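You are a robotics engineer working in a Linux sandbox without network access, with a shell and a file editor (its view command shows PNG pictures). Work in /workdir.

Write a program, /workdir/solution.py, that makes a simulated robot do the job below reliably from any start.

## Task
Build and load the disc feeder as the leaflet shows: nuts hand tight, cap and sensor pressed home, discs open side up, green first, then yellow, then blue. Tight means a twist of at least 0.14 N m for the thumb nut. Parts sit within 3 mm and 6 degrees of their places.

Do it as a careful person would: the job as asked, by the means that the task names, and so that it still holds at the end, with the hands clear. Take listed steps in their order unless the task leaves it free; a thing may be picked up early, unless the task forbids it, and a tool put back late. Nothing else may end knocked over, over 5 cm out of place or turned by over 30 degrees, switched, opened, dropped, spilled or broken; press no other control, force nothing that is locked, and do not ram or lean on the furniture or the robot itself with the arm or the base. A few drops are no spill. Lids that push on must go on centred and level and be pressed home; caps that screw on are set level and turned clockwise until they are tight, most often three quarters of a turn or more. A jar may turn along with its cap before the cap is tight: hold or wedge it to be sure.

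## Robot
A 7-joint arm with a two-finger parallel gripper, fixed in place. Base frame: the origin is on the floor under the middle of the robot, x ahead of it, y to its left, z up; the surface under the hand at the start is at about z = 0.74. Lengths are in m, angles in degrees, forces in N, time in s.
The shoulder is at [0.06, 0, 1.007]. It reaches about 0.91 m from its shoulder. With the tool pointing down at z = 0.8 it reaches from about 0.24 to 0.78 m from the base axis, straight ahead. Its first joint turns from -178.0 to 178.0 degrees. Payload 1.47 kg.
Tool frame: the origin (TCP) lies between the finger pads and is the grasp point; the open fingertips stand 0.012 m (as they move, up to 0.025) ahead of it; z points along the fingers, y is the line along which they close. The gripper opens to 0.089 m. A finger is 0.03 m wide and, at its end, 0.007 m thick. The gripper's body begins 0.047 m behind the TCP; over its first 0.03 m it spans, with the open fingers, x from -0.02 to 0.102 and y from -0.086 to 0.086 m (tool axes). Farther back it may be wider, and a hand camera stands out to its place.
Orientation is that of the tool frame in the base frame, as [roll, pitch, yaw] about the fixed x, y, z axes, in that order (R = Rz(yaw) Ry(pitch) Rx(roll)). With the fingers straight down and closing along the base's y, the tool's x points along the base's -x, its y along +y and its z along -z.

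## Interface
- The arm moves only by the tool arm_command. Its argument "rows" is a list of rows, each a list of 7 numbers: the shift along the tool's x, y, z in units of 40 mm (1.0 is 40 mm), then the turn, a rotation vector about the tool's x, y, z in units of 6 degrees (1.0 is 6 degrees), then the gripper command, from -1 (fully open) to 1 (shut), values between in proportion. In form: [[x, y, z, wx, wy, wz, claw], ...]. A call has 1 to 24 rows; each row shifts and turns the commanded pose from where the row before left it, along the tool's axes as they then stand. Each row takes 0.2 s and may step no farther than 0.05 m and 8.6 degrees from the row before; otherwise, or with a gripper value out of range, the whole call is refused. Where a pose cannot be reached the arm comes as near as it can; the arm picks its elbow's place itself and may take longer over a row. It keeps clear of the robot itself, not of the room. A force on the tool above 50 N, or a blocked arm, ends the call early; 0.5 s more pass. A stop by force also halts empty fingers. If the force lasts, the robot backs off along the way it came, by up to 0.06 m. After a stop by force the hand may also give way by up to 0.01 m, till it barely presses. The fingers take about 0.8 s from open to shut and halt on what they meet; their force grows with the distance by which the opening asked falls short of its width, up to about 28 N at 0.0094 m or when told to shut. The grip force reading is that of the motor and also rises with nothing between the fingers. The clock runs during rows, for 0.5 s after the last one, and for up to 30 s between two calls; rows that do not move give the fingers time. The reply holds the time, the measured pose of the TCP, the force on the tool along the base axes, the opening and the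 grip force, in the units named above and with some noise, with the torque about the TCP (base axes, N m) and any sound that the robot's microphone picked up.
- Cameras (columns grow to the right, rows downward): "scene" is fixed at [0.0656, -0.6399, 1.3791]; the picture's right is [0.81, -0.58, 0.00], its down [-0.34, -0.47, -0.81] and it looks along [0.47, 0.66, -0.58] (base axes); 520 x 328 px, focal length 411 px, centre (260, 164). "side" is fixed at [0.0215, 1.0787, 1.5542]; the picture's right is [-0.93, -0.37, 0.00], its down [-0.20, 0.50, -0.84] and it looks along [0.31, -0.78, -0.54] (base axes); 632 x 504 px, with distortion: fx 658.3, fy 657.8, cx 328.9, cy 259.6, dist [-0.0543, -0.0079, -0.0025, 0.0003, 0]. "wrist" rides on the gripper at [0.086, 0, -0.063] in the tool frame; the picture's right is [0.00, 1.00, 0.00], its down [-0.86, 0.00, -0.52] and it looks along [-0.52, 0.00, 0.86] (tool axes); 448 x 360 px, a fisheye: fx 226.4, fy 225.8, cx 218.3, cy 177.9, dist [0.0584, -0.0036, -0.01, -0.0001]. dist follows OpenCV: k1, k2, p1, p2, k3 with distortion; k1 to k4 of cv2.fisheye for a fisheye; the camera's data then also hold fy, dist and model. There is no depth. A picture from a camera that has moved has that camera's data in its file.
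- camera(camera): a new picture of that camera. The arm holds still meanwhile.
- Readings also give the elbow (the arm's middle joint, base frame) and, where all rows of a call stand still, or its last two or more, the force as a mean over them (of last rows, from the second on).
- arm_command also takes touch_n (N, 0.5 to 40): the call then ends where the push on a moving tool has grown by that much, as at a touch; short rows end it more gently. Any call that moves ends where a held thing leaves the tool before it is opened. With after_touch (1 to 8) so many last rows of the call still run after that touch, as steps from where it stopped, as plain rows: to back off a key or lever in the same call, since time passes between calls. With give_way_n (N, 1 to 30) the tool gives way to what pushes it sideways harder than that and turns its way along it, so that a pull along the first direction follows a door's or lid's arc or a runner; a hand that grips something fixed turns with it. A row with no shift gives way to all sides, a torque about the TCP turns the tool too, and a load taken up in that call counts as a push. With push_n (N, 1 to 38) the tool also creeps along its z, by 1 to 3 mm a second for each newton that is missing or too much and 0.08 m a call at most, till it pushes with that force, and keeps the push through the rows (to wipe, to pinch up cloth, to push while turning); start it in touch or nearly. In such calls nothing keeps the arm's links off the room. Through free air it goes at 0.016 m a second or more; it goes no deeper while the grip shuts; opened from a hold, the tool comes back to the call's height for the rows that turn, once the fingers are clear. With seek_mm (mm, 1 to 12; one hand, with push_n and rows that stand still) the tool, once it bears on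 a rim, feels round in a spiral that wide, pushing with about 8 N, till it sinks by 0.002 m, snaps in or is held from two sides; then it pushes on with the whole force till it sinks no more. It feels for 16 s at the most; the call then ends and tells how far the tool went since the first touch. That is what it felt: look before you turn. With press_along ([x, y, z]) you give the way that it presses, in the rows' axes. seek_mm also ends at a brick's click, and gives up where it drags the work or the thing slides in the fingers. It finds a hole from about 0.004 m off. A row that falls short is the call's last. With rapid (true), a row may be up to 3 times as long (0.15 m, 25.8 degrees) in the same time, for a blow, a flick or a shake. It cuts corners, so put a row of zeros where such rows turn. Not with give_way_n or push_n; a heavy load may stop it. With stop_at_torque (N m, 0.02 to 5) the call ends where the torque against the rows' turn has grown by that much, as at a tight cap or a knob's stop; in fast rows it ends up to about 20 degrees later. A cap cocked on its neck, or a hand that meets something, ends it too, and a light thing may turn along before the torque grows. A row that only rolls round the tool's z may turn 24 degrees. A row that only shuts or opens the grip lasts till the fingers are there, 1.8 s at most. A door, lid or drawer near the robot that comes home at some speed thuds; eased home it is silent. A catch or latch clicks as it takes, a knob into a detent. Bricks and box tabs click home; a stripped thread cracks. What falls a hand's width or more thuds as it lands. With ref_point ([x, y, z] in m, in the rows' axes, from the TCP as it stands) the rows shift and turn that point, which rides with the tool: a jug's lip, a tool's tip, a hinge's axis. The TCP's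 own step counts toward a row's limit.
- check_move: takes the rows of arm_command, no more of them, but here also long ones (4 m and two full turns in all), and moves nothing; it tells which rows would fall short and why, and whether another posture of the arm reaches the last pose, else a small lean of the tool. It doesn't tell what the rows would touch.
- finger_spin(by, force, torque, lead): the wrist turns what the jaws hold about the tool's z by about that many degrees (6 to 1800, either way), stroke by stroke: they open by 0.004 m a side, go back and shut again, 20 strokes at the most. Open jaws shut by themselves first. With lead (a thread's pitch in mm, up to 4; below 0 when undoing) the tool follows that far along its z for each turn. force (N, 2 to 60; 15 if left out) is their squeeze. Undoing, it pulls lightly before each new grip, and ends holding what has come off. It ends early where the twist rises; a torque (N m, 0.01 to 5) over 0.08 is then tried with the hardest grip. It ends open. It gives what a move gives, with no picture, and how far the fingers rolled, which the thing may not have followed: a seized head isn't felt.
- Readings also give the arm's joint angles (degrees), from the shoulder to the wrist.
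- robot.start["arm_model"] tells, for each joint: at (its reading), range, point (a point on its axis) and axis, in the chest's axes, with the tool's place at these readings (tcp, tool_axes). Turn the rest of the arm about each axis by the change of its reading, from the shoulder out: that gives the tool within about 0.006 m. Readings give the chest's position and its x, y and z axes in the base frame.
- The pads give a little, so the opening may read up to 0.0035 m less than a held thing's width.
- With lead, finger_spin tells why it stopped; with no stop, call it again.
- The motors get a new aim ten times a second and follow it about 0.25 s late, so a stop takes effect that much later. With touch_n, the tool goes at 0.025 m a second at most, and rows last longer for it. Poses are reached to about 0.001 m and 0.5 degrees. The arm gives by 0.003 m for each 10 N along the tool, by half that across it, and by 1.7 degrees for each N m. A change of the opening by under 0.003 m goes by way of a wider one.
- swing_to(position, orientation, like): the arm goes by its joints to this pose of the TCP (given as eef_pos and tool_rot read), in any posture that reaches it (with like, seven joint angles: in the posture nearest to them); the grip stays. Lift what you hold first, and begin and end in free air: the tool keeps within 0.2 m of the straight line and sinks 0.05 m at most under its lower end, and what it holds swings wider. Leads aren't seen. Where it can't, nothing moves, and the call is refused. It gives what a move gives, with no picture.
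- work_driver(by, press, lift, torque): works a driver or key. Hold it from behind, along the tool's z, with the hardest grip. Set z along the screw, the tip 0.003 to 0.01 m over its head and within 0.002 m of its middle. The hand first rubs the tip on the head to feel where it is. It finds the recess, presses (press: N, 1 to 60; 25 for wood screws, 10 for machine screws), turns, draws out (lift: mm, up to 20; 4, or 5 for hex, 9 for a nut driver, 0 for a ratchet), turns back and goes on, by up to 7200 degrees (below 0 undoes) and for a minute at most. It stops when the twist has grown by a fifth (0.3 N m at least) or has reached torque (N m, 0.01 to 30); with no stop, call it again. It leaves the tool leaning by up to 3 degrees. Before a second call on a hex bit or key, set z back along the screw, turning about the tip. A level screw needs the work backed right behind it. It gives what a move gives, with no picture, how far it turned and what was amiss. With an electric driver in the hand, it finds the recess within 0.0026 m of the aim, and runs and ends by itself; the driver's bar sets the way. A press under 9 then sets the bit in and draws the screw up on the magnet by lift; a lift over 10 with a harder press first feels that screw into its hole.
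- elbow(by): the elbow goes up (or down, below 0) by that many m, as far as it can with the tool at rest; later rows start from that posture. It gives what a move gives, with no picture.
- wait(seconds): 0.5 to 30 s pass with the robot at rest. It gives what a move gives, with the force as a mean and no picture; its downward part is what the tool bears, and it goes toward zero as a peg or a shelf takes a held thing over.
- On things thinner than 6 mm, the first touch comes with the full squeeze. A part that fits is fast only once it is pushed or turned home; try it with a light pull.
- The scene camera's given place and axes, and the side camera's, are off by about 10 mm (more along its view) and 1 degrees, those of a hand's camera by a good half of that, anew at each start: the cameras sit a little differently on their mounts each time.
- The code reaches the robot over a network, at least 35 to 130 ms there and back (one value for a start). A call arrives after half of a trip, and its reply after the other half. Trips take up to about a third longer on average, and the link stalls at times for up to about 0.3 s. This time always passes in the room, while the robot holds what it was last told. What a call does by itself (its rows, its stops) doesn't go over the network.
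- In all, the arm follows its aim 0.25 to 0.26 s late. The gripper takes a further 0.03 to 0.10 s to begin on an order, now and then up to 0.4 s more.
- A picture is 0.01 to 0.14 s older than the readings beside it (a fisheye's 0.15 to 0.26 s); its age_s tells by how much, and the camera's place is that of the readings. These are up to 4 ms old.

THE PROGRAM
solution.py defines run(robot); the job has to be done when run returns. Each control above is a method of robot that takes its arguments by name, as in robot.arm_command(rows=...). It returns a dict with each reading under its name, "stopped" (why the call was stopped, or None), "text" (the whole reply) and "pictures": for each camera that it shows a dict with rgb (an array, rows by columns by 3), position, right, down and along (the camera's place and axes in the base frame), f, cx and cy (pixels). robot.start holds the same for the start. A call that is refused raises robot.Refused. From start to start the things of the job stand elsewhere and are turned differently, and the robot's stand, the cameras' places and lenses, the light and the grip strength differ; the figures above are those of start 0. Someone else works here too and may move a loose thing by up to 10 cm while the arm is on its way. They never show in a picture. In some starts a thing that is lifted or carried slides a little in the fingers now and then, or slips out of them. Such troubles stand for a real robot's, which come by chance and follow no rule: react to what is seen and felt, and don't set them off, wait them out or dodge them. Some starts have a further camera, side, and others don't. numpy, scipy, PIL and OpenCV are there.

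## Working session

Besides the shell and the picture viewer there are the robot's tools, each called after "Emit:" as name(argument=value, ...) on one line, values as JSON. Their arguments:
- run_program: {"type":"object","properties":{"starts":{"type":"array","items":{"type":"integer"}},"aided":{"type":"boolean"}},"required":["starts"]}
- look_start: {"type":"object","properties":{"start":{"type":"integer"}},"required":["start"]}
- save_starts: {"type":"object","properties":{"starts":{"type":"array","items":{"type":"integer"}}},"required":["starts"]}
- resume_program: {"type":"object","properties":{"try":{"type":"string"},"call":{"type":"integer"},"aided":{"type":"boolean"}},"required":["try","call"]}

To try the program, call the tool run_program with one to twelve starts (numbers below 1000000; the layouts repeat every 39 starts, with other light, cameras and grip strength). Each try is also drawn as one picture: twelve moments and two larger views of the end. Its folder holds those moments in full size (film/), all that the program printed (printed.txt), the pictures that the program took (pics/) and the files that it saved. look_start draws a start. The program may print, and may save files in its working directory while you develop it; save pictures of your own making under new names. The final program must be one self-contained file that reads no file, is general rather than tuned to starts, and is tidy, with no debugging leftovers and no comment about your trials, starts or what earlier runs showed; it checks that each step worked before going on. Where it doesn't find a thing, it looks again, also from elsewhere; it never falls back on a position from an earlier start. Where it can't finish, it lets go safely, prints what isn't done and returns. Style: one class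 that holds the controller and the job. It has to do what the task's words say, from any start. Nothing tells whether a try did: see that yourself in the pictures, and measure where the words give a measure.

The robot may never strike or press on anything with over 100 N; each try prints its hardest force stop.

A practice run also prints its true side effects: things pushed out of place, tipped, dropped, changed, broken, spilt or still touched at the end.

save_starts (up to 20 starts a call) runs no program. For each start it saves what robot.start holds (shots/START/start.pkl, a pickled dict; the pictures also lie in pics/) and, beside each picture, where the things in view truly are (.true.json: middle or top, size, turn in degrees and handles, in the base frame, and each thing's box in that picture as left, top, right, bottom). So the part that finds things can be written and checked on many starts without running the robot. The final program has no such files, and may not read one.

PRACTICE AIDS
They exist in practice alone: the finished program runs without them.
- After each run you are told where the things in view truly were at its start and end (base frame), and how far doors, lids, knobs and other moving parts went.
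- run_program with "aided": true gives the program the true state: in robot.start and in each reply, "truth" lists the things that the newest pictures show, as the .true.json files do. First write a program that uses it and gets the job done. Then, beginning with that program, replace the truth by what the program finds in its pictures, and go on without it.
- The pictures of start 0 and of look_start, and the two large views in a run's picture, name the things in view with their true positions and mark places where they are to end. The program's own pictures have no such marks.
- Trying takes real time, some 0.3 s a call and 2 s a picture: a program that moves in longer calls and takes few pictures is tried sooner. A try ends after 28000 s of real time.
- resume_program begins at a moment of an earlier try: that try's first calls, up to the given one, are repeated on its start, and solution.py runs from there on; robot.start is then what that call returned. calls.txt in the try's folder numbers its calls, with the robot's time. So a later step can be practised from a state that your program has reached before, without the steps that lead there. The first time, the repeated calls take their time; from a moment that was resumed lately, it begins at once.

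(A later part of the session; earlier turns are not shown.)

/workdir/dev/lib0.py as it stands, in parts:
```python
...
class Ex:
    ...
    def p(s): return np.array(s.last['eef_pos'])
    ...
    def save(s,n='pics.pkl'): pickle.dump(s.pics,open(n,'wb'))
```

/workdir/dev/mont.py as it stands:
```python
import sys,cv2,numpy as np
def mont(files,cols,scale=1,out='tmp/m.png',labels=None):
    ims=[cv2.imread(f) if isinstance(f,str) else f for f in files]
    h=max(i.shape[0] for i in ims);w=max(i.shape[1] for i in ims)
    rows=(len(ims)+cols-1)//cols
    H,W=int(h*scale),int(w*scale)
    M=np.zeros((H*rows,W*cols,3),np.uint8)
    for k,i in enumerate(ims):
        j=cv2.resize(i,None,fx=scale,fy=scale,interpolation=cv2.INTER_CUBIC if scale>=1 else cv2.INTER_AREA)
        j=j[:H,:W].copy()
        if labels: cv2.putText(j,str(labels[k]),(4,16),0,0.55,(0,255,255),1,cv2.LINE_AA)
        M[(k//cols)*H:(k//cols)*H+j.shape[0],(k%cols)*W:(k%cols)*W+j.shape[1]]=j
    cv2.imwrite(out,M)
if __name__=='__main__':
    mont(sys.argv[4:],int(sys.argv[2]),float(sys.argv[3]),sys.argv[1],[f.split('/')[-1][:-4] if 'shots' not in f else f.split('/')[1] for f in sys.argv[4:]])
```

Emit:
run_program(starts=[0])

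```text
start 0: the program ran to its end; ended at 199 s after 152 calls; force stops 0; side effects: none; picture: runs/004_start0/film.png
truly, at the start (base frame, m): pusher block middle [0.323, 0.208, 0.759], turned 25.0 degrees; air cylinder middle [0.463, 0.369, 0.761], turned 82.0 degrees; magazine bridge middle [0.309, 0.017, 0.748], turned -19.0 degrees; magazine tube middle [0.409, -0.274, 0.784], turned 112.0 degrees; test disc middle [0.605, 0.03, 0.752], turned -84.0 degrees; test disc middle [0.357, 0.125, 0.752], turned 89.0 degrees; test disc middle [0.599, 0.109, 0.752], turned -145.0 degrees; light sensor middle [0.435, -0.197, 0.761], turned -83.0 degrees; thumb nut middle [0.708, -0.183, 0.746], turned 17.0 degrees; thumb nut middle [0.271, -0.2, 0.746], turned -77.0 degrees; pivot cap middle [0.31, 0.116, 0.748], turned -128.0 degrees; leaflet middle [0.768, 0.163, 0.873], turned -96.0 degrees; kitting tray middle [0.448, 0.365, 0.746], turned -95.0 degrees; kitting tray middle [0.448, -0.22, 0.746], turned -90.0 degrees
truly, at the end (base frame, m): pusher block middle [0.323, 0.208, 0.759], turned 25.0 degrees; air cylinder middle [0.463, 0.369, 0.761], turned 82.0 degrees; magazine bridge middle [0.309, 0.017, 0.748], turned -19.0 degrees; magazine tube middle [0.409, -0.274, 0.784], turned 112.0 degrees; test disc middle [0.605, 0.03, 0.752], turned -84.0 degrees; test disc middle [0.357, 0.125, 0.752], turned 89.0 degrees; test disc middle [0.599, 0.109, 0.752], turned -145.0 degrees; light sensor middle [0.435, -0.197, 0.761], turned -83.0 degrees; thumb nut middle [0.708, -0.183, 0.746], turned 17.0 degrees; thumb nut middle [0.271, -0.2, 0.746], turned -77.0 degrees; pivot cap middle [0.31, 0.116, 0.748], turned -128.0 degrees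; leaflet middle [0.768, 0.163, 0.873], turned -96.0 degrees; kitting tray middle [0.448, 0.365, 0.746], turned -95.0 degrees; kitting tray middle [0.448, -0.22, 0.746], turned -90.0 degrees
 0.3  1.2 -2.4] 0.63 F [-0.3, 0.5, -0.6] gap 0.0888 t 117.5
cyl 222.47824034754638 -15 [-0.7 -1.7  1.1] [151.5, -44.2, -105.0, 124.7, -66.8, 44.4, 44.3] None
cyl 132.47824034754638 0 [ 0.3  1.2 -1.5] [170.7, -41.0, -118.5, 105.8, -41.9, 59.4, 116.8] None
cyl 222.47824034754638 10 [ 0.3 -4.9 -0.6] [175.3, -76.8, -88.3, 79.9, -71.3, 101.4, 41.3] None
cyl 312.4782403475464 0 [-0.1  1.2 -0.5] [162.6, -83.6, -83.0, 102.3, -82.3, 95.4, -46.8] None
go [0.4614 0.3718 0.95  ] err [ 0.1 -1.9  1. ] 0.1 F [0.6, 0.4, -0.1] gap 0.0888 t 130.8
go [ 0.435 -0.197  0.95 ] err [ 0.2 -0.2 -2. ] 0.24 F [-0.5, -0.3, 0.8] gap 0.0888 t 135.8
sensor 152.2855572963999 -15 [-1.8  1.1 -0.3] [63.2, -93.6, -73.0, 144.2, -90.8, 94.1, 54.1] None
sensor 62.2855572963999 0 [1.3 0.3 1.6] [71.7, -85.2, -73.4, 127.1, -76.1, 100.4, 138.8] None
sensor 152.2855572963999 10 [ 1.4  0.1 -0.3] [92.6, -85.2, -73.6, 101.8, -74.3, 112.3, 46.1] None
sensor 242.2855572963999 0 [-2.4 -0.7  0.2] [80.9, -97.7, -68.3, 127.9, -83.0, 111.4, -33.8] None
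go [ 0.4433 -0.1773  0.95  ] err [-1.8 -0.1 -0.1] 0.0 F [0.3, -0.6, -0.9] gap 0.0888 t 149.0
go [ 0.271 -0.2    0.95 ] err [ 4.  -0.3 -1.3] 0.19 F [0.0, 0.4, -0.3] gap 0.0888 t 152.6
nut 136.5330976968243 -15 [-0.8  2.6  2.3] [21.5, -97.0, -67.8, 168.8, -81.3, 92.5, 53.4] None
nut 46.53309769682431 0 [-0.5 -1.6 -0.3] [28.3, -81.2, -68.6, 154.3, -67.1, 90.7, 137.8] None
nut 136.5330976968243 10 [-0.4 -0.2 -0.5] [54.7, -85.2, -71.8, 132.0, -65.6, 106.1, 54.3] None
nut 226.5330976968243 0 [ 0.7 -0.3  1. ] [44.4, -95.4, -67.7, 152.9, -72.5, 105.0, -28.0] None
go [ 0.2875 -0.1836  0.95  ] err [ 1.1 -1.5 -0.5] 0.14 F [1.0, 0.2, 0.4] gap 0.0888 t 165.9
go [ 0.409 -0.274  0.95 ] err [ 0.1  1.3 -1. ] 0.16 F [-0.7, -0.4, -0.2] gap 0.0888 t 168.9
tube 141.86453130253938 -15 [ 0.1 -0.2 -1.6] [49.6, -73.7, -77.2, 141.9, -81.7, 75.6, 52.3] None
tube 51.86453130253938 0 [-1.9  0.6  1.8] [60.5, -61.6, -81.6, 125.3, -62.1, 79.9, 133.6] None
tube 141.86453130253938 10 [ 0.2  0.4 -0.4] [77.9, -71.4, -81.3, 103.8, -62.8, 101.2, 42.6] None
tube 231.86453130253938 0 [-0.3  0.4 -0.7] [67.2, -84.5, -73.8, 123.5, -76.6, 100.4, -39.3] None
go [ 0.4101 -0.2718  1.    ] err [1.1 0.6 1.3] 0.0 F [0.5, -0.2, -0.7] gap 0.0888 t 182.3
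go [0.45 0.1  1.  ] err [ 1.5 -1.5  0.2] 0.32 F [1.2, 0.1, -0.8] gap 0.0888 t 184.9
grip -0.75 0.0779 0.1
grip -0.5 0.0666 0.0
grip -0.25 0.0561 0.1
grip 0 0.0442 0.1
grip 0.25 0.0325 0.0
grip 0.5 0.022 0.2
grip 0.75 0.0109 0.0
grip 0.9 0.0042 0.0
grip 1 0.0 22.3
```

```bash
cd /workdir; head -62 runs/004_start0/printed.txt | cut -c1-330; python3 - <<'E'
import pickle,cv2,sys,numpy as np
sys.path.insert(0,'dev')
from mont import mont
P=pickle.load(open('runs/004_start0/pics.pkl','rb'))
print([(i,p['tag']) for i,p in enumerate(P)][20::4])
mont([P[i]['rgb'][30:280,84:364,::-1] for i in (21,23,25,26,29,30,31,32,33,34,35,36,37,38,39,40,41,43,45,47)],5,1.35,'tmp/a.png')
E
```

```text
swing 3.8 [0.4501, 0.1, 1.0003] [-179.9, 0.1, 0.1] [13.5, -13.9, 0.7, 126.0, 0.3, 68.0, 14.0] None
time_s: 3.8
eef_pos: [0.4501, 0.1, 1.0003]
tool_rot: [-179.9, 0.1, 0.1]
contact_force: [0.4, 0.3, -0.3]
wrist_torque: [0.01, -0.04, -0.02]
finger_gap: 0.0888
grasp_force: 0.1
joint angles: [13.5, -13.9, 0.7, 126.0, 0.3, 68.0, 14.0]
elbow: [0.0405, -0.0038, 1.3048]
chest position: [0.0001, 0.0001, 1.007]
chest axes: [[1.0, 0.0, 0.0], [0.0, 1.0, 0.0], [0.0, 0.0, 1.0]]
zero 4.6 [0.4501, 0.1001, 1.0004] [-179.9, 0.1, 0.1] [13.5, -13.9, 0.7, 126.0, 0.3, 68.0, 14.0] None
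zero 5.4 [0.4501, 0.1001, 1.0004] [-179.9, 0.1, 0.1] [13.5, -13.9, 0.7, 126.0, 0.3, 68.0, 14.0] None
zero 6.2 [0.4501, 0.1001, 1.0004] [-179.9, 0.1, 0.1] [13.5, -13.9, 0.7, 126.0, 0.3, 68.0, 14.0] None
wait 7.8 [0.4501, 0.1001, 1.0004] [-179.9, 0.1, 0.1] [13.5, -13.9, 0.7, 126.0, 0.3, 68.0, 14.0] None
x+1mm 8.7 [0.4516, 0.1002, 0.9994] [-179.9, 0.1, 0.1] [13.5, -13.6, 0.7, 125.8, 0.3, 67.9, 14.0] None
x+1mm 9.5 [0.4525, 0.0996, 0.9995] [-179.9, 0.1, 0.1] [13.5, -13.5, 0.6, 125.7, 0.3, 67.8, 13.9] None
x+1mm 10.3 [0.4532, 0.1005, 0.9994] [-179.9, 0.1, 0.1] [13.5, -13.3, 0.7, 125.6, 0.3, 67.8, 14.0] None
x-.3mm 11.1 [0.4528, 0.1003, 1.0005] [-179.9, 0.1, 0.1] [13.5, -13.4, 0.7, 125.4, 0.3, 68.0, 14.0] None
x-.3mm 11.9 [0.4528, 0.1003, 1.0004] [-179.9, 0.1, 0.1] [13.5, -13.4, 0.7, 125.4, 0.3, 68.0, 14.0] None
y+80 12.9 [0.4513, 0.0213, 1.0004] [-179.8, 0.1, 0.2] [9.1, -16.2, -5.5, 128.0, -1.4, 68.2, 4.2] None
wait 14.1 [0.4513, 0.0215, 1.0005] [-179.9, 0.1, 0.1] [9.1, -16.2, -5.5, 127.9, -1.5, 68.3, 4.4] None
y-80 15.4 [0.45, 0.1032, 1.0015] [-179.9, 0.1, 0.1] [13.3, -13.8, 1.4, 125.6, 0.5, 68.2, 14.3] None
wait 16.5 [0.4501, 0.1028, 1.0016] [-179.9, 0.1, 0.1] [13.2, -13.8, 1.3, 125.6, 0.5, 68.2, 14.2] None
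y+80 17.5 [0.4509, 0.0203, 1.001] [-179.7, 0.1, 0.1] [8.7, -16.2, -5.3, 127.9, -1.3, 68.3, 4.0] None
wait 18.6 [0.4516, 0.0211, 1.001] [-179.9, 0.1, 0.1] [8.7, -16.1, -5.1, 127.8, -1.4, 68.3, 4.2] None
y-80 20.0 [0.4524, 0.1013, 0.9985] [-179.9, 0.1, 0.1] [12.7, -13.4, 1.5, 125.7, 0.5, 67.7, 13.9] None
wait 21.1 [0.4524, 0.1015, 0.9985] [-179.9, 0.1, 0.1] [12.7, -13.4, 1.5, 125.7, 0.5, 67.7, 13.9] None
{'stopped': None, 'text': 'would fall short: row 1 (row 1: the arm is stretched; short by 0.201 m and 0.0 degrees; no clear posture reaches the last pose from here)', 'would fall short': 'row 1 (row 1: the arm is stretched; short by 0.201 m and 0.0 degrees; no clear posture reaches the last pose from here)', 'pictures': {}}
{'stopped': None, 'text': 'every row is in reach', 'every row is in reach': '', 'pictures': {}}
base 180 0 [-0.9 -0.9  0.7] [10.1, 2.2, -1.5, 121.6, -0.1, 56.1, 8.5] None
base 180 -20 [-1.   0.7  0.3] [5.4, -16.5, -6.1, 158.8, -5.1, 17.6, 4.2] None
base 180 0 [ 1.6 -1.4  0.7] [7.3, 0.8, -7.5, 135.8, 0.3, 43.5, -0.7] None
base 180 20 [-1.6  0.  -2.2] [5.7, 27.3, -7.0, 91.5, 2.8, 81.3, -1.7] None
base 135 0 [ 1.5 -0.6  2.1] [10.2, -0.1, -11.5, 135.0, 0.1, 45.1, 43.5] None
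base 90 0 [ 0.1  0.3 -0.3] [8.8, -2.4, -11.1, 136.2, -1.0, 46.4, 88.3] None
base 90 -25 [ 0.7 -0.   0.9] [16.6, 3.7, -1.7, 132.2, -29.6, 54.6, 124.8] None
base 90 0 [0.2 0.7 0.2] [11.5, -8.1, -8.9, 131.6, -1.6, 56.4, 93.2] None
base 45 0 [ 0.3 -0.2 -0.9] [6.9, -3.0, -8.2, 138.7, -0.6, 44.5, 134.4] None
base 45 0 [-0.7 -1.  -0.3] [16.7, 2.3, 2.7, 134.3, -0.3, 43.0, 154.4] None
base 90 0 [0.5 0.4 1.2] [15.7, 4.2, 4.5, 131.6, -0.5, 44.5, 110.8] None
base 135 -10 [-0.5  0.9 -0.3] [18.2, 3.2, 7.7, 136.2, -16.2, 38.3, 83.4] None
base 180 0 [-0.2 -0.5 -0.2] [12.5, 5.6, 8.3, 130.1, -1.0, 44.3, 21.4] None
base 180 20 [-0.4  0.1 -0.8] [12.5, 30.5, 3.8, 87.3, 3.5, 81.3, 14.9] None
base 225 0 [ 0.4 -0.2  1.5] [11.3, 5.6, 10.2, 129.8, -1.5, 44.7, -22.7] None
base 270 0 [-0.1 -0.3 -0.6] [9.3, 5.1, 12.8, 130.9, -1.8, 44.2, -66.4] None
base 270 -25 [-0.7  0.5 -0. ] [-1.5, 2.7, 8.0, 137.1, 37.4, 43.8, -111.9] None
base 270 0 [ 2.3  0.2 -0.2] [2.7, -4.4, 13.7, 127.6, 1.0, 56.6, -74.1] None
base 270 0 [-1.2 -0.9 -0.1] [-4.0, -1.7, 5.6, 137.2, 0.3, 44.8, -88.7] None
base 315 0 [ 0.2 -0.3 -0.5] [-2.3, -4.9, 4.0, 139.2, 0.7, 45.6, -133.8] None
base 225 0 [0.6 0.6 0.6] [-4.3, 0.0, 5.6, 135.1, -0.2, 44.9, -43.4] None
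go [0.4845 0.0095 0.95  ] err [-1.7  2.1 -1.5] 0.14 F [-1.0, 0.2, -0.8] gap 0.0888 t 64.8
go [0.309 0.017 0.95 ] err [ 1.3 -2.1  1.3] 0.23 F [0.4, 0.1, 0.6] gap 0.0888 t 66.6
bridge 183.90569913707213 -15 [1.3 0.5 1.9] [51.6, -112.2, -79.1, 181.0, -89.8, 102.1, 45.4] None
bridge 93.90569913707213 0 [-1.8 -1.1 -1.3] [70.9, -85.3, -70.8, 164.2, -70.6, 90.7, 142.0] None
bridge 183.90569913707213 10 [-0.8 -0.5 -0.5] [91.2, -91.1, -71.5, 146.6, -66.4, 106.4, 57.2] None
bridge 273.90569913707213 0 [0.2 0.6 0.4] [77.1, -97.5, -71.7, 162.7, -74.5, 102.4, -33.6] None
go [0.309  0.0198 0.95  ] err [0.4 1.4 0.3] 0.1 F [0.2, -0.2, -0.1] gap 0.0888 t 81.8
go [0.33 0.12 0.95] err [ 0.2 -0.7 -1.3] 0.45 F [-0.2, 0.3, 0.4] gap 0.0888 t 84.5
cap 203.96248897457818 -15 [ 1.6 -1.4  0.4] [75.6, -68.2, -70.7, 172.5, -80.0, 60.7, 48.5] None
cap 113.96248897457818 0 [-1.4  0.6 -0.3] [87.9, -49.3, -68.6, 158.3, -54.9, 59.3, 130.8] None
[(20, 'base'), (24, 'bridge'), (28, 'cap'), (32, 'pusher'), (36, 'cyl'), (40, 'sensor'), (44, 'nut'), (48, 'tube'), (52, 'grip'), (56, 'grip')]
```

View /workdir/tmp/a.png

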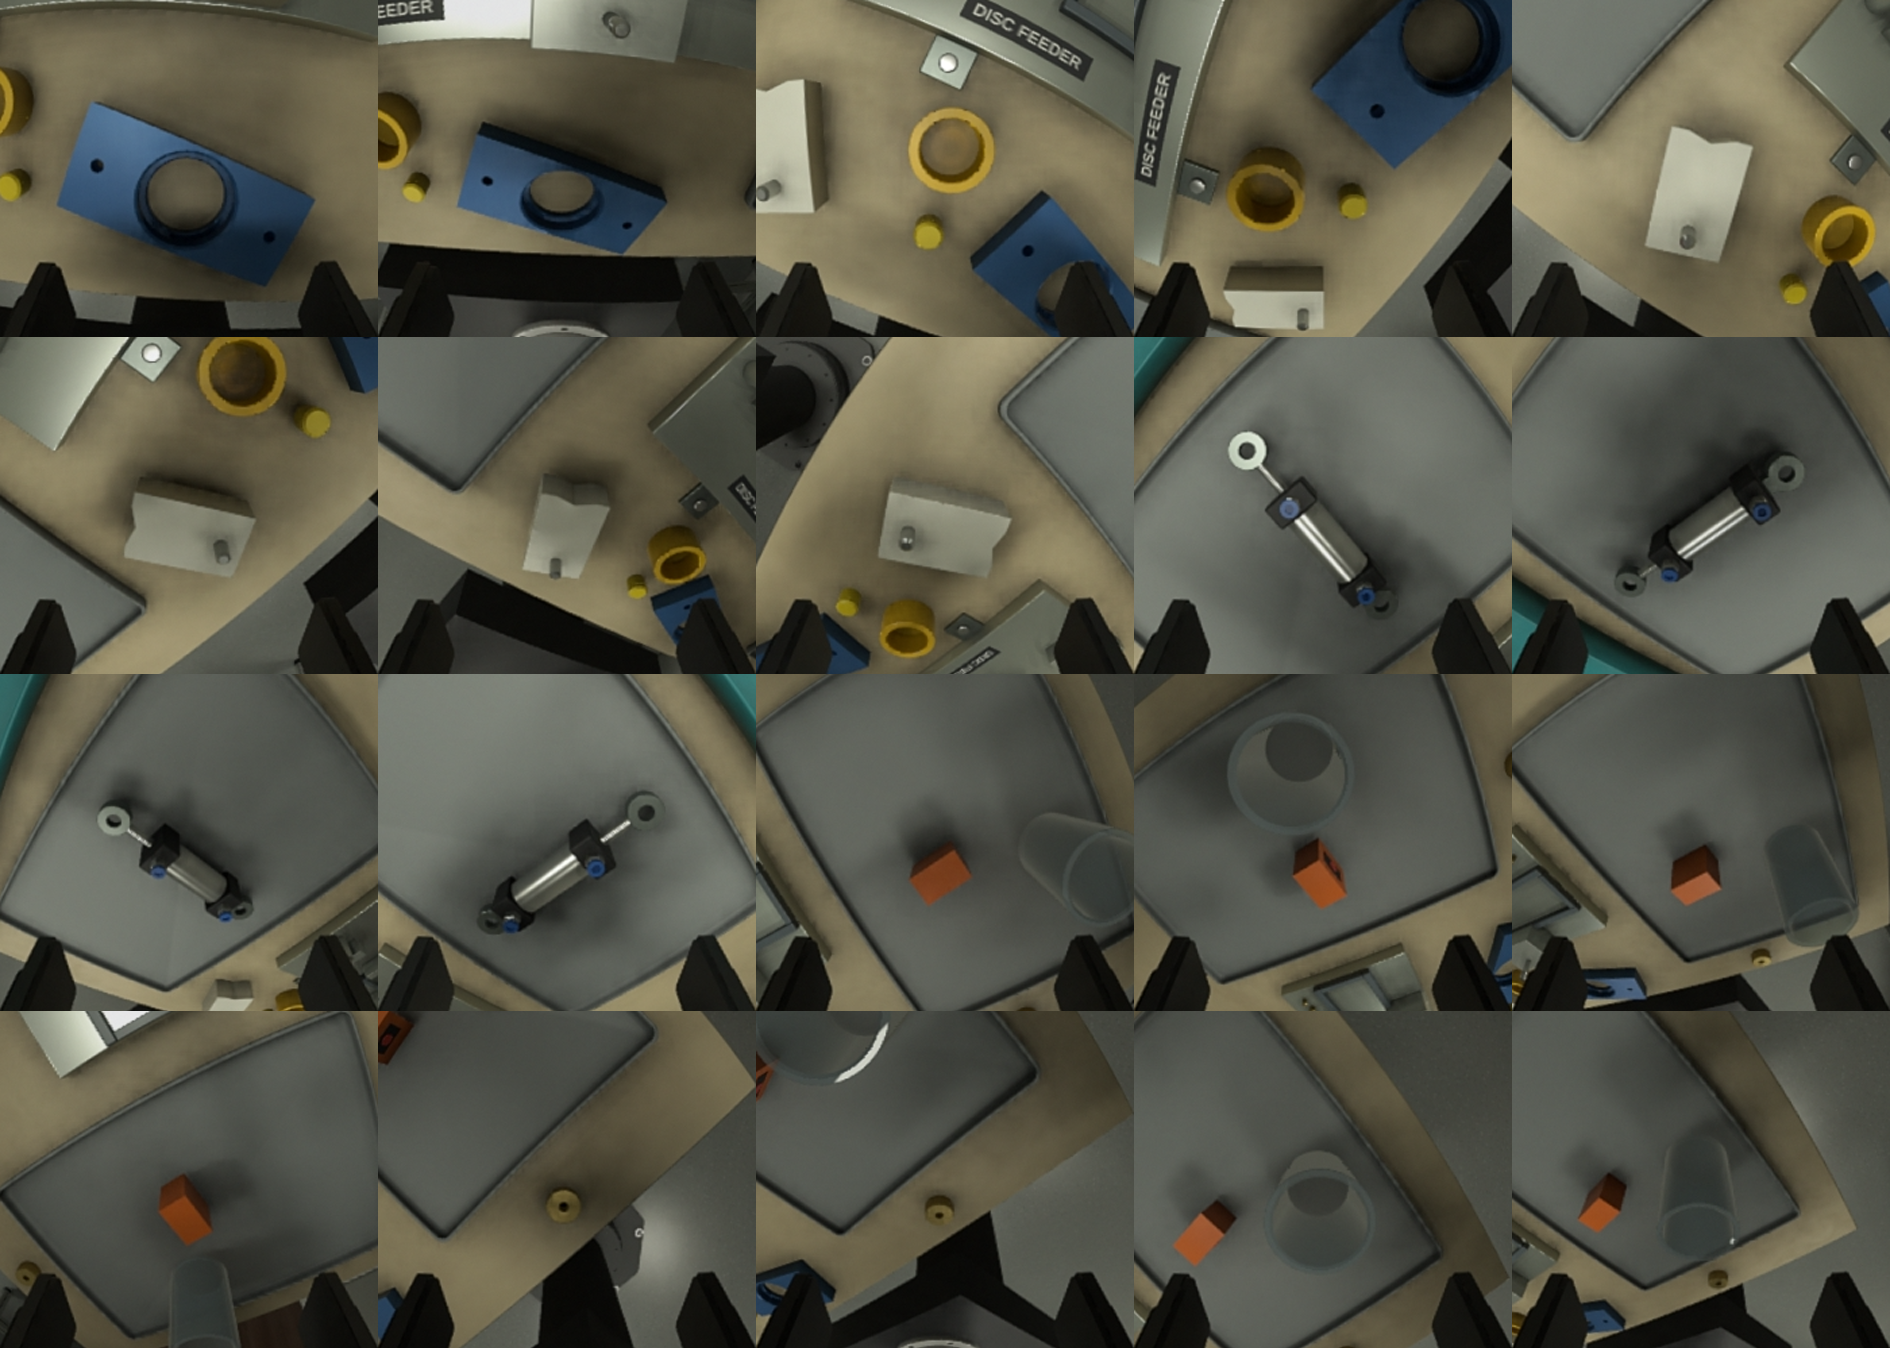

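```bash
cd /workdir; cat dev/lib0.py > solution.py; cat >> solution.py <<'E'
def run(robot):
    e=Ex(robot); np.set_printoptions(linewidth=200,suppress=True)
    P=lambda r:np.array(r['eef_pos'])*1e3
    rng=np.random.default_rng(0)
    r=robot.swing_to(position=[0.45,0.1,0.95],orientation=[180,0,0],like=[14,0,0,130,0,60,14])
    Z=[0,0,0,0,0,0,-1]
    def test(tag,d,n,N=12,**k):
        r=robot.swing_to(position=[0.45,0.1,0.95],orientation=[180,0,0],like=[14,0,0,130,0,60,14])
        p0=P(r); out=[]; rot=[]; t0=r['time_s']
        for i in range(N):
            s=1 if i%2==0 else -1
            r=robot.arm_command(rows=[[s*d/40/n,0,0,0,0,0,-1]]*n+[Z],**k)
            out.append(P(r)-p0-np.array([d,0,0])*(s>0)); rot.append(r['tool_rot'][1])
        o=np.array(out)
        print(tag,d,n,'dt',round((r['time_s']-t0)/N,2),'std',o.std(0).round(2),'diffstd',np.diff(o,axis=0).std(0).round(2),'\n   x',o[:,0].round(1),'\n   y',o[:,1].round(1),'\n   z',o[:,2].round(1),'pitch',np.std(rot).round(2))
    test('plain',0.2,1); test('plain',0.45,1); test('plain',1,1); test('plain',3,1); test('plain',10,1); test('plain',10,10); test('plain',60,2,24)
    test('touch',1,1,touch_n=5); test('touch',10,2,touch_n=5)
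    for d in (0.5,2,20,100):
        o=[];t0=None
        for i in range(6):
            p=np.array([450,100,950])+rng.normal(size=3)*d*[1,1,0.2]
            try:
                r=robot.swing_to(position=list(p/1e3),orientation=[180,0,0],like=r['joint angles']); o.append([*(P(r)-p),*r['tool_rot'],r['time_s']])
            except robot.Refused as x: print('ref',x)
        print('swing',d,np.array(o).round(1))
E
```

```text
(no output)
```

Emit:
run_program(starts=[0])

```text
start 0: the program ran to its end; ended at 189 s after 154 calls; force stops 0; side effects: none; picture: runs/005_start0/film.png
truly, at the start (base frame, m): pusher block middle [0.323, 0.208, 0.759], turned 25.0 degrees; air cylinder middle [0.463, 0.369, 0.761], turned 82.0 degrees; magazine bridge middle [0.309, 0.017, 0.748], turned -19.0 degrees; magazine tube middle [0.409, -0.274, 0.784], turned 112.0 degrees; test disc middle [0.605, 0.03, 0.752], turned -84.0 degrees; test disc middle [0.357, 0.125, 0.752], turned 89.0 degrees; test disc middle [0.599, 0.109, 0.752], turned -145.0 degrees; light sensor middle [0.435, -0.197, 0.761], turned -83.0 degrees; thumb nut middle [0.708, -0.183, 0.746], turned 17.0 degrees; thumb nut middle [0.271, -0.2, 0.746], turned -77.0 degrees; pivot cap middle [0.31, 0.116, 0.748], turned -128.0 degrees; leaflet middle [0.768, 0.163, 0.873], turned -96.0 degrees; kitting tray middle [0.448, 0.365, 0.746], turned -95.0 degrees; kitting tray middle [0.448, -0.22, 0.746], turned -90.0 degrees
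truly, at the end (base frame, m): pusher block middle [0.323, 0.208, 0.759], turned 25.0 degrees; air cylinder middle [0.463, 0.369, 0.761], turned 82.0 degrees; magazine bridge middle [0.309, 0.017, 0.748], turned -19.0 degrees; magazine tube middle [0.409, -0.274, 0.784], turned 112.0 degrees; test disc middle [0.605, 0.03, 0.752], turned -84.0 degrees; test disc middle [0.357, 0.125, 0.752], turned 89.0 degrees; test disc middle [0.599, 0.109, 0.752], turned -145.0 degrees; light sensor middle [0.435, -0.197, 0.761], turned -83.0 degrees; thumb nut middle [0.708, -0.183, 0.746], turned 17.0 degrees; thumb nut middle [0.271, -0.2, 0.746], turned -77.0 degrees; pivot cap middle [0.31, 0.116, 0.748], turned -128.0 degrees; kitting tray middle [0.448, 0.365, 0.746], turned -95.0 degrees; kitting tray middle [0.448, -0.22, 0.746], turned -90.0 degrees
.7  0.6  0.3  0.1  0.   0.4] pitch 0.03
plain 10 10 dt 2.82 std [0.53 0.41 0.34] diffstd [0.89 0.79 0.46] 
   x [-0.3  0.6 -0.3  0.2  0.2  1.2 -0.7 -0.4  0.6  0.1 -0.5  0.3] 
   y [ 0.9 -0.4  0.7 -0.2  0.9 -0.2  0.2  0.4  0.1  0.5  0.1  0.5] 
   z [-0.6 -0.1 -0.5 -0.4 -0.1  0.  -0.7  0.3  0.2  0.4 -0.1 -0.2] pitch 0.0
plain 60 2 dt 1.22 std [0.73 0.59 0.86] diffstd [0.76 0.82 1.26] 
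   x [ 0.2 -0.8 -0.1 -0.5 -0.4 -0.4  0.6  0.   0.3 -1.1 -1.2 -1.8 -1.3 -1.7 -0.3 -1.2 -1.2 -0.4  0.3 -0.6 -0.9  0.7  0.4  0.7] 
   y [-0.4 -0.8 -0.5  0.3 -0.1 -1.2 -0.7  0.8 -0.5  0.4  0.  -0.2 -0.1 -0.8 -0.9  0.2  0.6 -0.7 -1.1 -0.2 -0.2  0.9  0.2 -1.1] 
   z [ 0.8  0.8  1.7 -1.1  1.6  0.1  0.4  1.7  0.1  0.4 -0.3 -0.6 -0.1  0.1  1.   0.3 -1.5 -0.4  0.8 -0.2  0.1  0.3  2.1  0.9] pitch 0.06
touch 1 1 dt 1.02 std [0.29 0.32 0.16] diffstd [0.46 0.5  0.22] 
   x [-0.9 -1.1 -1.1 -1.  -0.6 -0.9 -1.   0.  -1.  -0.9 -1.  -1. ] 
   y [-0.1  0.6 -0.2  0.4  0.6  0.3 -0.3 -0.2 -0.2  0.4 -0.1  0.3] 
   z [ 0.2  0.1  0.4  0.2 -0.1  0.3  0.4  0.5  0.4  0.2  0.4  0.2] pitch 0.0
touch 10 2 dt 1.23 std [0.65 0.5  0.37] diffstd [0.62 0.59 0.43] 
   x [ 0.9  0.2  0.2 -0.5 -0.2  0.5  1.7  1.1  1.6  1.1  0.8  0.3] 
   y [ 0.   0.7 -0.3 -0.5 -0.6 -0.1  0.8  0.5  0.8  0.5 -0.4 -0.1] 
   z [ 0.  -0.5  0.4  0.4  0.6  1.   0.4  0.1 -0.1  0.2  0.6  0.4] pitch 0.0
swing 0.5 [[  0.   -0.1   0.2 179.8   0.    0.1 163. ]
 [  0.    0.1   0.3 179.8   0.    0.1 163.9]
 [  0.2   0.2   0.4 179.8   0.    0.1 164.7]
 [  0.1   0.    0.3 179.8   0.    0.1 165.5]
 [ -0.    0.4   0.2 179.8   0.    0.1 166.5]
 [  0.1  -0.1   0.4 179.8   0.    0.1 167.3]]
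swing 2 [[ -0.3   0.1   0.4 179.8   0.    0.1 168.1]
 [  0.4  -0.2   0.1 179.9   0.    0.1 168.9]
 [  0.2   0.5  -0.2 179.8   0.    0.2 169.7]
 [ -0.1   0.2  -0.1 179.8   0.    0.1 170.5]
 [  0.3  -0.3   0.1 179.8   0.    0.1 171.4]
 [ -0.5   0.2  -0.2 179.8   0.    0.1 172.2]]
swing 20 [[ -0.   -0.1  -0.1 179.8   0.    0.1 173.1]
 [  0.9  -0.4   0.4 179.9   0.    0.1 174.2]
 [ -0.4   0.4  -0.2 179.8   0.    0.1 175.1]
 [ -0.    0.2   0.1 179.8  -0.1   0.1 176. ]
 [ -0.    0.2  -0.7 179.8   0.2   0.1 177. ]
 [ -0.1  -0.4   0.5 179.9  -0.1   0.1 178. ]]
swing 100 [[  -0.8    0.1    0.   179.9   -0.1    0.1  179.4]
 [  -0.1    1.2   -0.2 -180.     0.     0.   181.6]
 [   0.     0.4    0.3 -180.     0.     0.   183.7]
 [   0.2    0.2   -0.2  179.9    0.     0.1  185. ]
 [   0.4   -0.2    0.2  179.8    0.     0.1  186.9]
 [   0.2    0.2    0.3  179.9    0.     0.   189.3]]
```

```bash
cd /workdir; head -36 $(ls -d runs/* | tail -1)/printed.txt
```

```text
plain 0.2 1 dt 1.01 std [0.12 0.09 0.4 ] diffstd [0.21 0.07 0.47] 
   x [-0.2  0.  -0.2  0.  -0.2  0.1 -0.1  0.1 -0.1  0.1 -0.1  0.1] 
   y [ 0.   0.   0.  -0.2 -0.2 -0.1 -0.2 -0.2 -0.2 -0.2 -0.2 -0.2] 
   z [ 0.   0.   0.  -1.1 -1.   0.1  0.   0.   0.   0.   0.   0. ] pitch 0.0
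plain 0.45 1 dt 1.02 std [0.41 0.18 0.36] diffstd [0.44 0.2  0.32] 
   x [-0.4  0.  -0.4  0.  -0.4 -0.2 -0.6 -0.7 -1.1 -0.7  0.   0.4] 
   y [ 0.   0.   0.   0.   0.   0.   0.   0.2  0.4  0.4 -0.2 -0.1] 
   z [ 0.   0.   0.   0.   0.  -1.  -0.9 -0.6 -0.6 -0.6 -0.4 -0.4] pitch 0.0
plain 1 1 dt 1.01 std [0.33 0.3  0.39] diffstd [0.49 0.37 0.37] 
   x [-0.6 -0.9 -0.3 -0.3 -1.3 -0.3 -0.2 -0.1 -0.3 -0.2 -0.5 -0.3] 
   y [ 0.7  0.4  0.8  0.4  0.4  0.4 -0.1 -0.1  0.   0.5  0.   0.6] 
   z [ 0.  -0.1  0.9  0.5  0.4  0.4  0.2  0.  -0.4 -0.2 -0.4 -0.3] pitch 0.0
plain 3 1 dt 1.02 std [0.35 0.35 0.24] diffstd [0.4  0.51 0.33] 
   x [-0.2  0.  -0.3 -0.4  0.1  0.   0.  -0.7  0.1  0.   0.4  0.7] 
   y [-1.  -0.3 -0.9 -0.4  0.1 -0.5 -0.9 -0.8 -0.1 -0.6 -0.1 -0.2] 
   z [0.5 0.2 0.5 0.3 0.4 0.2 0.8 0.6 0.7 0.9 0.2 0.2] pitch 0.0
plain 10 1 dt 1.02 std [0.68 0.47 0.48] diffstd [0.58 0.59 0.39] 
   x [ 0.6 -0.2 -0.9 -0.4 -0.6  0.   0.5  0.7  1.3  1.1  0.8 -0.3] 
   y [ 0.3  1.1  1.1  0.1 -0.1  0.   0.   0.4 -0.2 -0.4  0.6 -0.2] 
   z [ 0.  -0.6 -0.8 -0.5 -0.6 -0.1  0.7  0.6  0.3  0.1  0.   0.4] pitch 0.03
plain 10 10 dt 2.82 std [0.53 0.41 0.34] diffstd [0.89 0.79 0.46] 
   x [-0.3  0.6 -0.3  0.2  0.2  1.2 -0.7 -0.4  0.6  0.1 -0.5  0.3] 
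   y [ 0.9 -0.4  0.7 -0.2  0.9 -0.2  0.2  0.4  0.1  0.5  0.1  0.5] 
   z [-0.6 -0.1 -0.5 -0.4 -0.1  0.  -0.7  0.3  0.2  0.4 -0.1 -0.2] pitch 0.0
plain 60 2 dt 1.22 std [0.73 0.59 0.86] diffstd [0.76 0.82 1.26] 
   x [ 0.2 -0.8 -0.1 -0.5 -0.4 -0.4  0.6  0.   0.3 -1.1 -1.2 -1.8 -1.3 -1.7 -0.3 -1.2 -1.2 -0.4  0.3 -0.6 -0.9  0.7  0.4  0.7] 
   y [-0.4 -0.8 -0.5  0.3 -0.1 -1.2 -0.7  0.8 -0.5  0.4  0.  -0.2 -0.1 -0.8 -0.9  0.2  0.6 -0.7 -1.1 -0.2 -0.2  0.9  0.2 -1.1] 
   z [ 0.8  0.8  1.7 -1.1  1.6  0.1  0.4  1.7  0.1  0.4 -0.3 -0.6 -0.1  0.1  1.   0.3 -1.5 -0.4  0.8 -0.2  0.1  0.3  2.1  0.9] pitch 0.06
touch 1 1 dt 1.02 std [0.29 0.32 0.16] diffstd [0.46 0.5  0.22] 
   x [-0.9 -1.1 -1.1 -1.  -0.6 -0.9 -1.   0.  -1.  -0.9 -1.  -1. ] 
   y [-0.1  0.6 -0.2  0.4  0.6  0.3 -0.3 -0.2 -0.2  0.4 -0.1  0.3] 
   z [ 0.2  0.1  0.4  0.2 -0.1  0.3  0.4  0.5  0.4  0.2  0.4  0.2] pitch 0.0
touch 10 2 dt 1.23 std [0.65 0.5  0.37] diffstd [0.62 0.59 0.43] 
   x [ 0.9  0.2  0.2 -0.5 -0.2  0.5  1.7  1.1  1.6  1.1  0.8  0.3] 
   y [ 0.   0.7 -0.3 -0.5 -0.6 -0.1  0.8  0.5  0.8  0.5 -0.4 -0.1] 
   z [ 0.  -0.5  0.4  0.4  0.6  1.   0.4  0.1 -0.1  0.2  0.6  0.4] pitch 0.0
```

```bash
cd /workdir
cat > dev/ba.py <<'E'
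import pickle,cv2,numpy as np,itertools
from scipy.spatial.transform import Rotation as Rot
from scipy.optimize import least_squares
P=pickle.load(open('runs/004_start0/pics.pkl','rb'))[:49]
K=np.array([[P[0]['f'],0,P[0]['cx']],[0,P[0]['fy'],P[0]['cy']],[0,0,1]]);D=P[0]['dist']
def Rc(p): 
    u,_,v=np.linalg.svd(np.c_[p['right'],p['down'],p['along']]); return u@v
def proj(X):
    r=np.hypot(X[...,0],X[...,1]);t=np.arctan2(r,X[...,2]);td=t*(1+D[0]*t**2+D[1]*t**4+D[2]*t**6+D[3]*t**8)
    return np.stack([K[0,0]*td*X[...,0]/r+K[0,2],K[1,1]*td*X[...,1]/r+K[1,2]],-1)
# features in ortho views of plane z
sift=cv2.SIFT_create(contrastThreshold=0.015)
F=[]
for p in P:
    g=np.mgrid[0:700,0:700]; c=p['position']+p['along']*(p['position'][2]-0.755)/-p['along'][2]
    X=np.stack([c[0]+(g[1]-350)*6e-4,c[1]-(g[0]-350)*6e-4,np.full((700,700),0.755)],-1)
    uv=proj((X-p['position'])@Rc(p)).astype(np.float32)
    im=cv2.remap(cv2.cvtColor(p['rgb'],cv2.COLOR_RGB2GRAY),uv[...,0],uv[...,1],cv2.INTER_CUBIC)
    m=((uv[...,1]<215)&(uv[...,1]>8)&(uv[...,0]>20)&(uv[...,0]<428)).astype(np.uint8)
    k,d=sift.detectAndCompute(im,m); pt=np.array([q.pt for q in k])
    Xk=np.c_[c[0]+(pt[:,0]-350)*6e-4,c[1]-(pt[:,1]-350)*6e-4,np.full(len(pt),0.755)]
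    r=(Xk-p['position'])@Rc(p); F.append((r/np.linalg.norm(r,axis=1)[:,None],d,Xk))
M=[]
bf=cv2.BFMatcher()
for i,j in itertools.combinations(range(len(P)),2):
    for a,b in bf.knnMatch(F[i][1],F[j][1],k=2):
        if a.distance<0.6*b.distance and np.linalg.norm(F[i][2][a.queryIdx]-F[j][2][a.trainIdx])<0.03: M.append((i,j,F[i][0][a.queryIdx],F[j][0][a.trainIdx]))
print(len(M))
I=np.array([m[0] for m in M]);J=np.array([m[1] for m in M]);A=np.array([m[2] for m in M]);B=np.array([m[3] for m in M])
RR=np.array([Rc(p) for p in P]);PP=np.array([p['position'] for p in P])
def res(x):
    R=RR@Rot.from_rotvec(x[3:]).as_matrix();p=PP+RR@x[:3]
    a=np.einsum('nij,nj->ni',R[I],A);b=np.einsum('nij,nj->ni',R[J],B);n=np.cross(a,b);n/=np.linalg.norm(n,axis=1)[:,None]
    return ((p[I]-p[J])*n).sum(1)*1e3
x=np.zeros(6)
for f in (3,1,0.3):
    s=least_squares(res,x,loss='cauchy',f_scale=f);x=s.x;print(x[:3]*1e3,np.degrees(x[3:]),np.median(abs(s.fun)))
np.save('tmp/cal0.npy',x)
E
python3 dev/ba.py
```

```text
2805
[-2.05295456  1.5621139   0.42493656] [-0.0875233   0.06967614  0.12746431] 0.35256022186966635
[-2.2268811   1.52668999  0.38732972] [-0.09825203  0.11365326  0.16094343] 0.35266656712502986
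[-2.27670232  1.51137923  0.33047828] [-0.11382084  0.11979196  0.17773671] 0.34991369331987054
```

```bash
cd /workdir; cat > dev/ortho.py <<'E'
import pickle,cv2,numpy as np
from scipy.spatial.transform import Rotation as Rot
P=pickle.load(open('runs/004_start0/pics.pkl','rb'))
x=np.load('tmp/cal0.npy')
def Rc(p): 
    u,_,v=np.linalg.svd(np.c_[p['right'],p['down'],p['along']]); return u@v
def proj(p,X):
    R0=Rc(p);R=R0@Rot.from_rotvec(x[3:]).as_matrix();X=(X-p['position']-R0@x[:3])@R;D=p['dist']
    r=np.hypot(X[...,0],X[...,1]);t=np.arctan2(r,X[...,2]);td=t*(1+D[0]*t**2+D[1]*t**4+D[2]*t**6+D[3]*t**8)
    return np.stack([p['f']*td*X[...,0]/r+p['cx'],p['fy']*td*X[...,1]/r+p['cy']],-1)
def plane(ids,o,eu,ev,ur,vr,s=5,grid=True,gain=1.3):
    u=np.arange(ur[0],ur[1],1/s);v=np.arange(vr[1],vr[0],-1/s);U,V=np.meshgrid(u,v)
    X=np.array(o)+(U[...,None]*np.array(eu)+V[...,None]*np.array(ev))*1e-3
    acc=0;w=1e-6
    for i in ids:
        uv=proj(P[i],X).astype(np.float32);m=((uv[...,1]<222)&(uv[...,1]>3)&(uv[...,0]>10)&(uv[...,0]<438))[...,None]
        acc=acc+m*cv2.remap(P[i]['rgb'][:,:,::-1],uv[...,0],uv[...,1],cv2.INTER_CUBIC).astype(float);w=w+m
    im=np.clip(acc/w*gain,0,255).astype(np.uint8).copy()
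    if grid:
        for a in range(int(np.ceil(ur[0]/10))*10,int(ur[1]),10):
            for b in range(int(np.ceil(vr[0]/10))*10,int(vr[1]),10): cv2.circle(im,(int((a-ur[0])*s),int((vr[1]-b)*s)),1,(0,0,255),-1)
            if a%20==0: cv2.putText(im,str(a),(int((a-ur[0])*s)-8,10),0,0.35,(0,255,255),1)
        for b in range(int(np.ceil(vr[0]/10))*10,int(vr[1]),10): cv2.putText(im,str(b),(0,int((vr[1]-b)*s)+4),0,0.35,(0,255,255),1)
    return im
E
python3 - <<'E'
import sys;sys.path.insert(0,'dev')
from ortho import *
from mont import mont
mont([plane(range(21),[0.475,0.07,z],[0,-1,0],[1,0,0],(-160,160),(-85,85),3) for z in (0.752,0.76,0.768,0.778,0.786,0.8)],2,1,'tmp/a.png',labels=[12,20,28,38,46,60])
E
```

```text
(no output)
```

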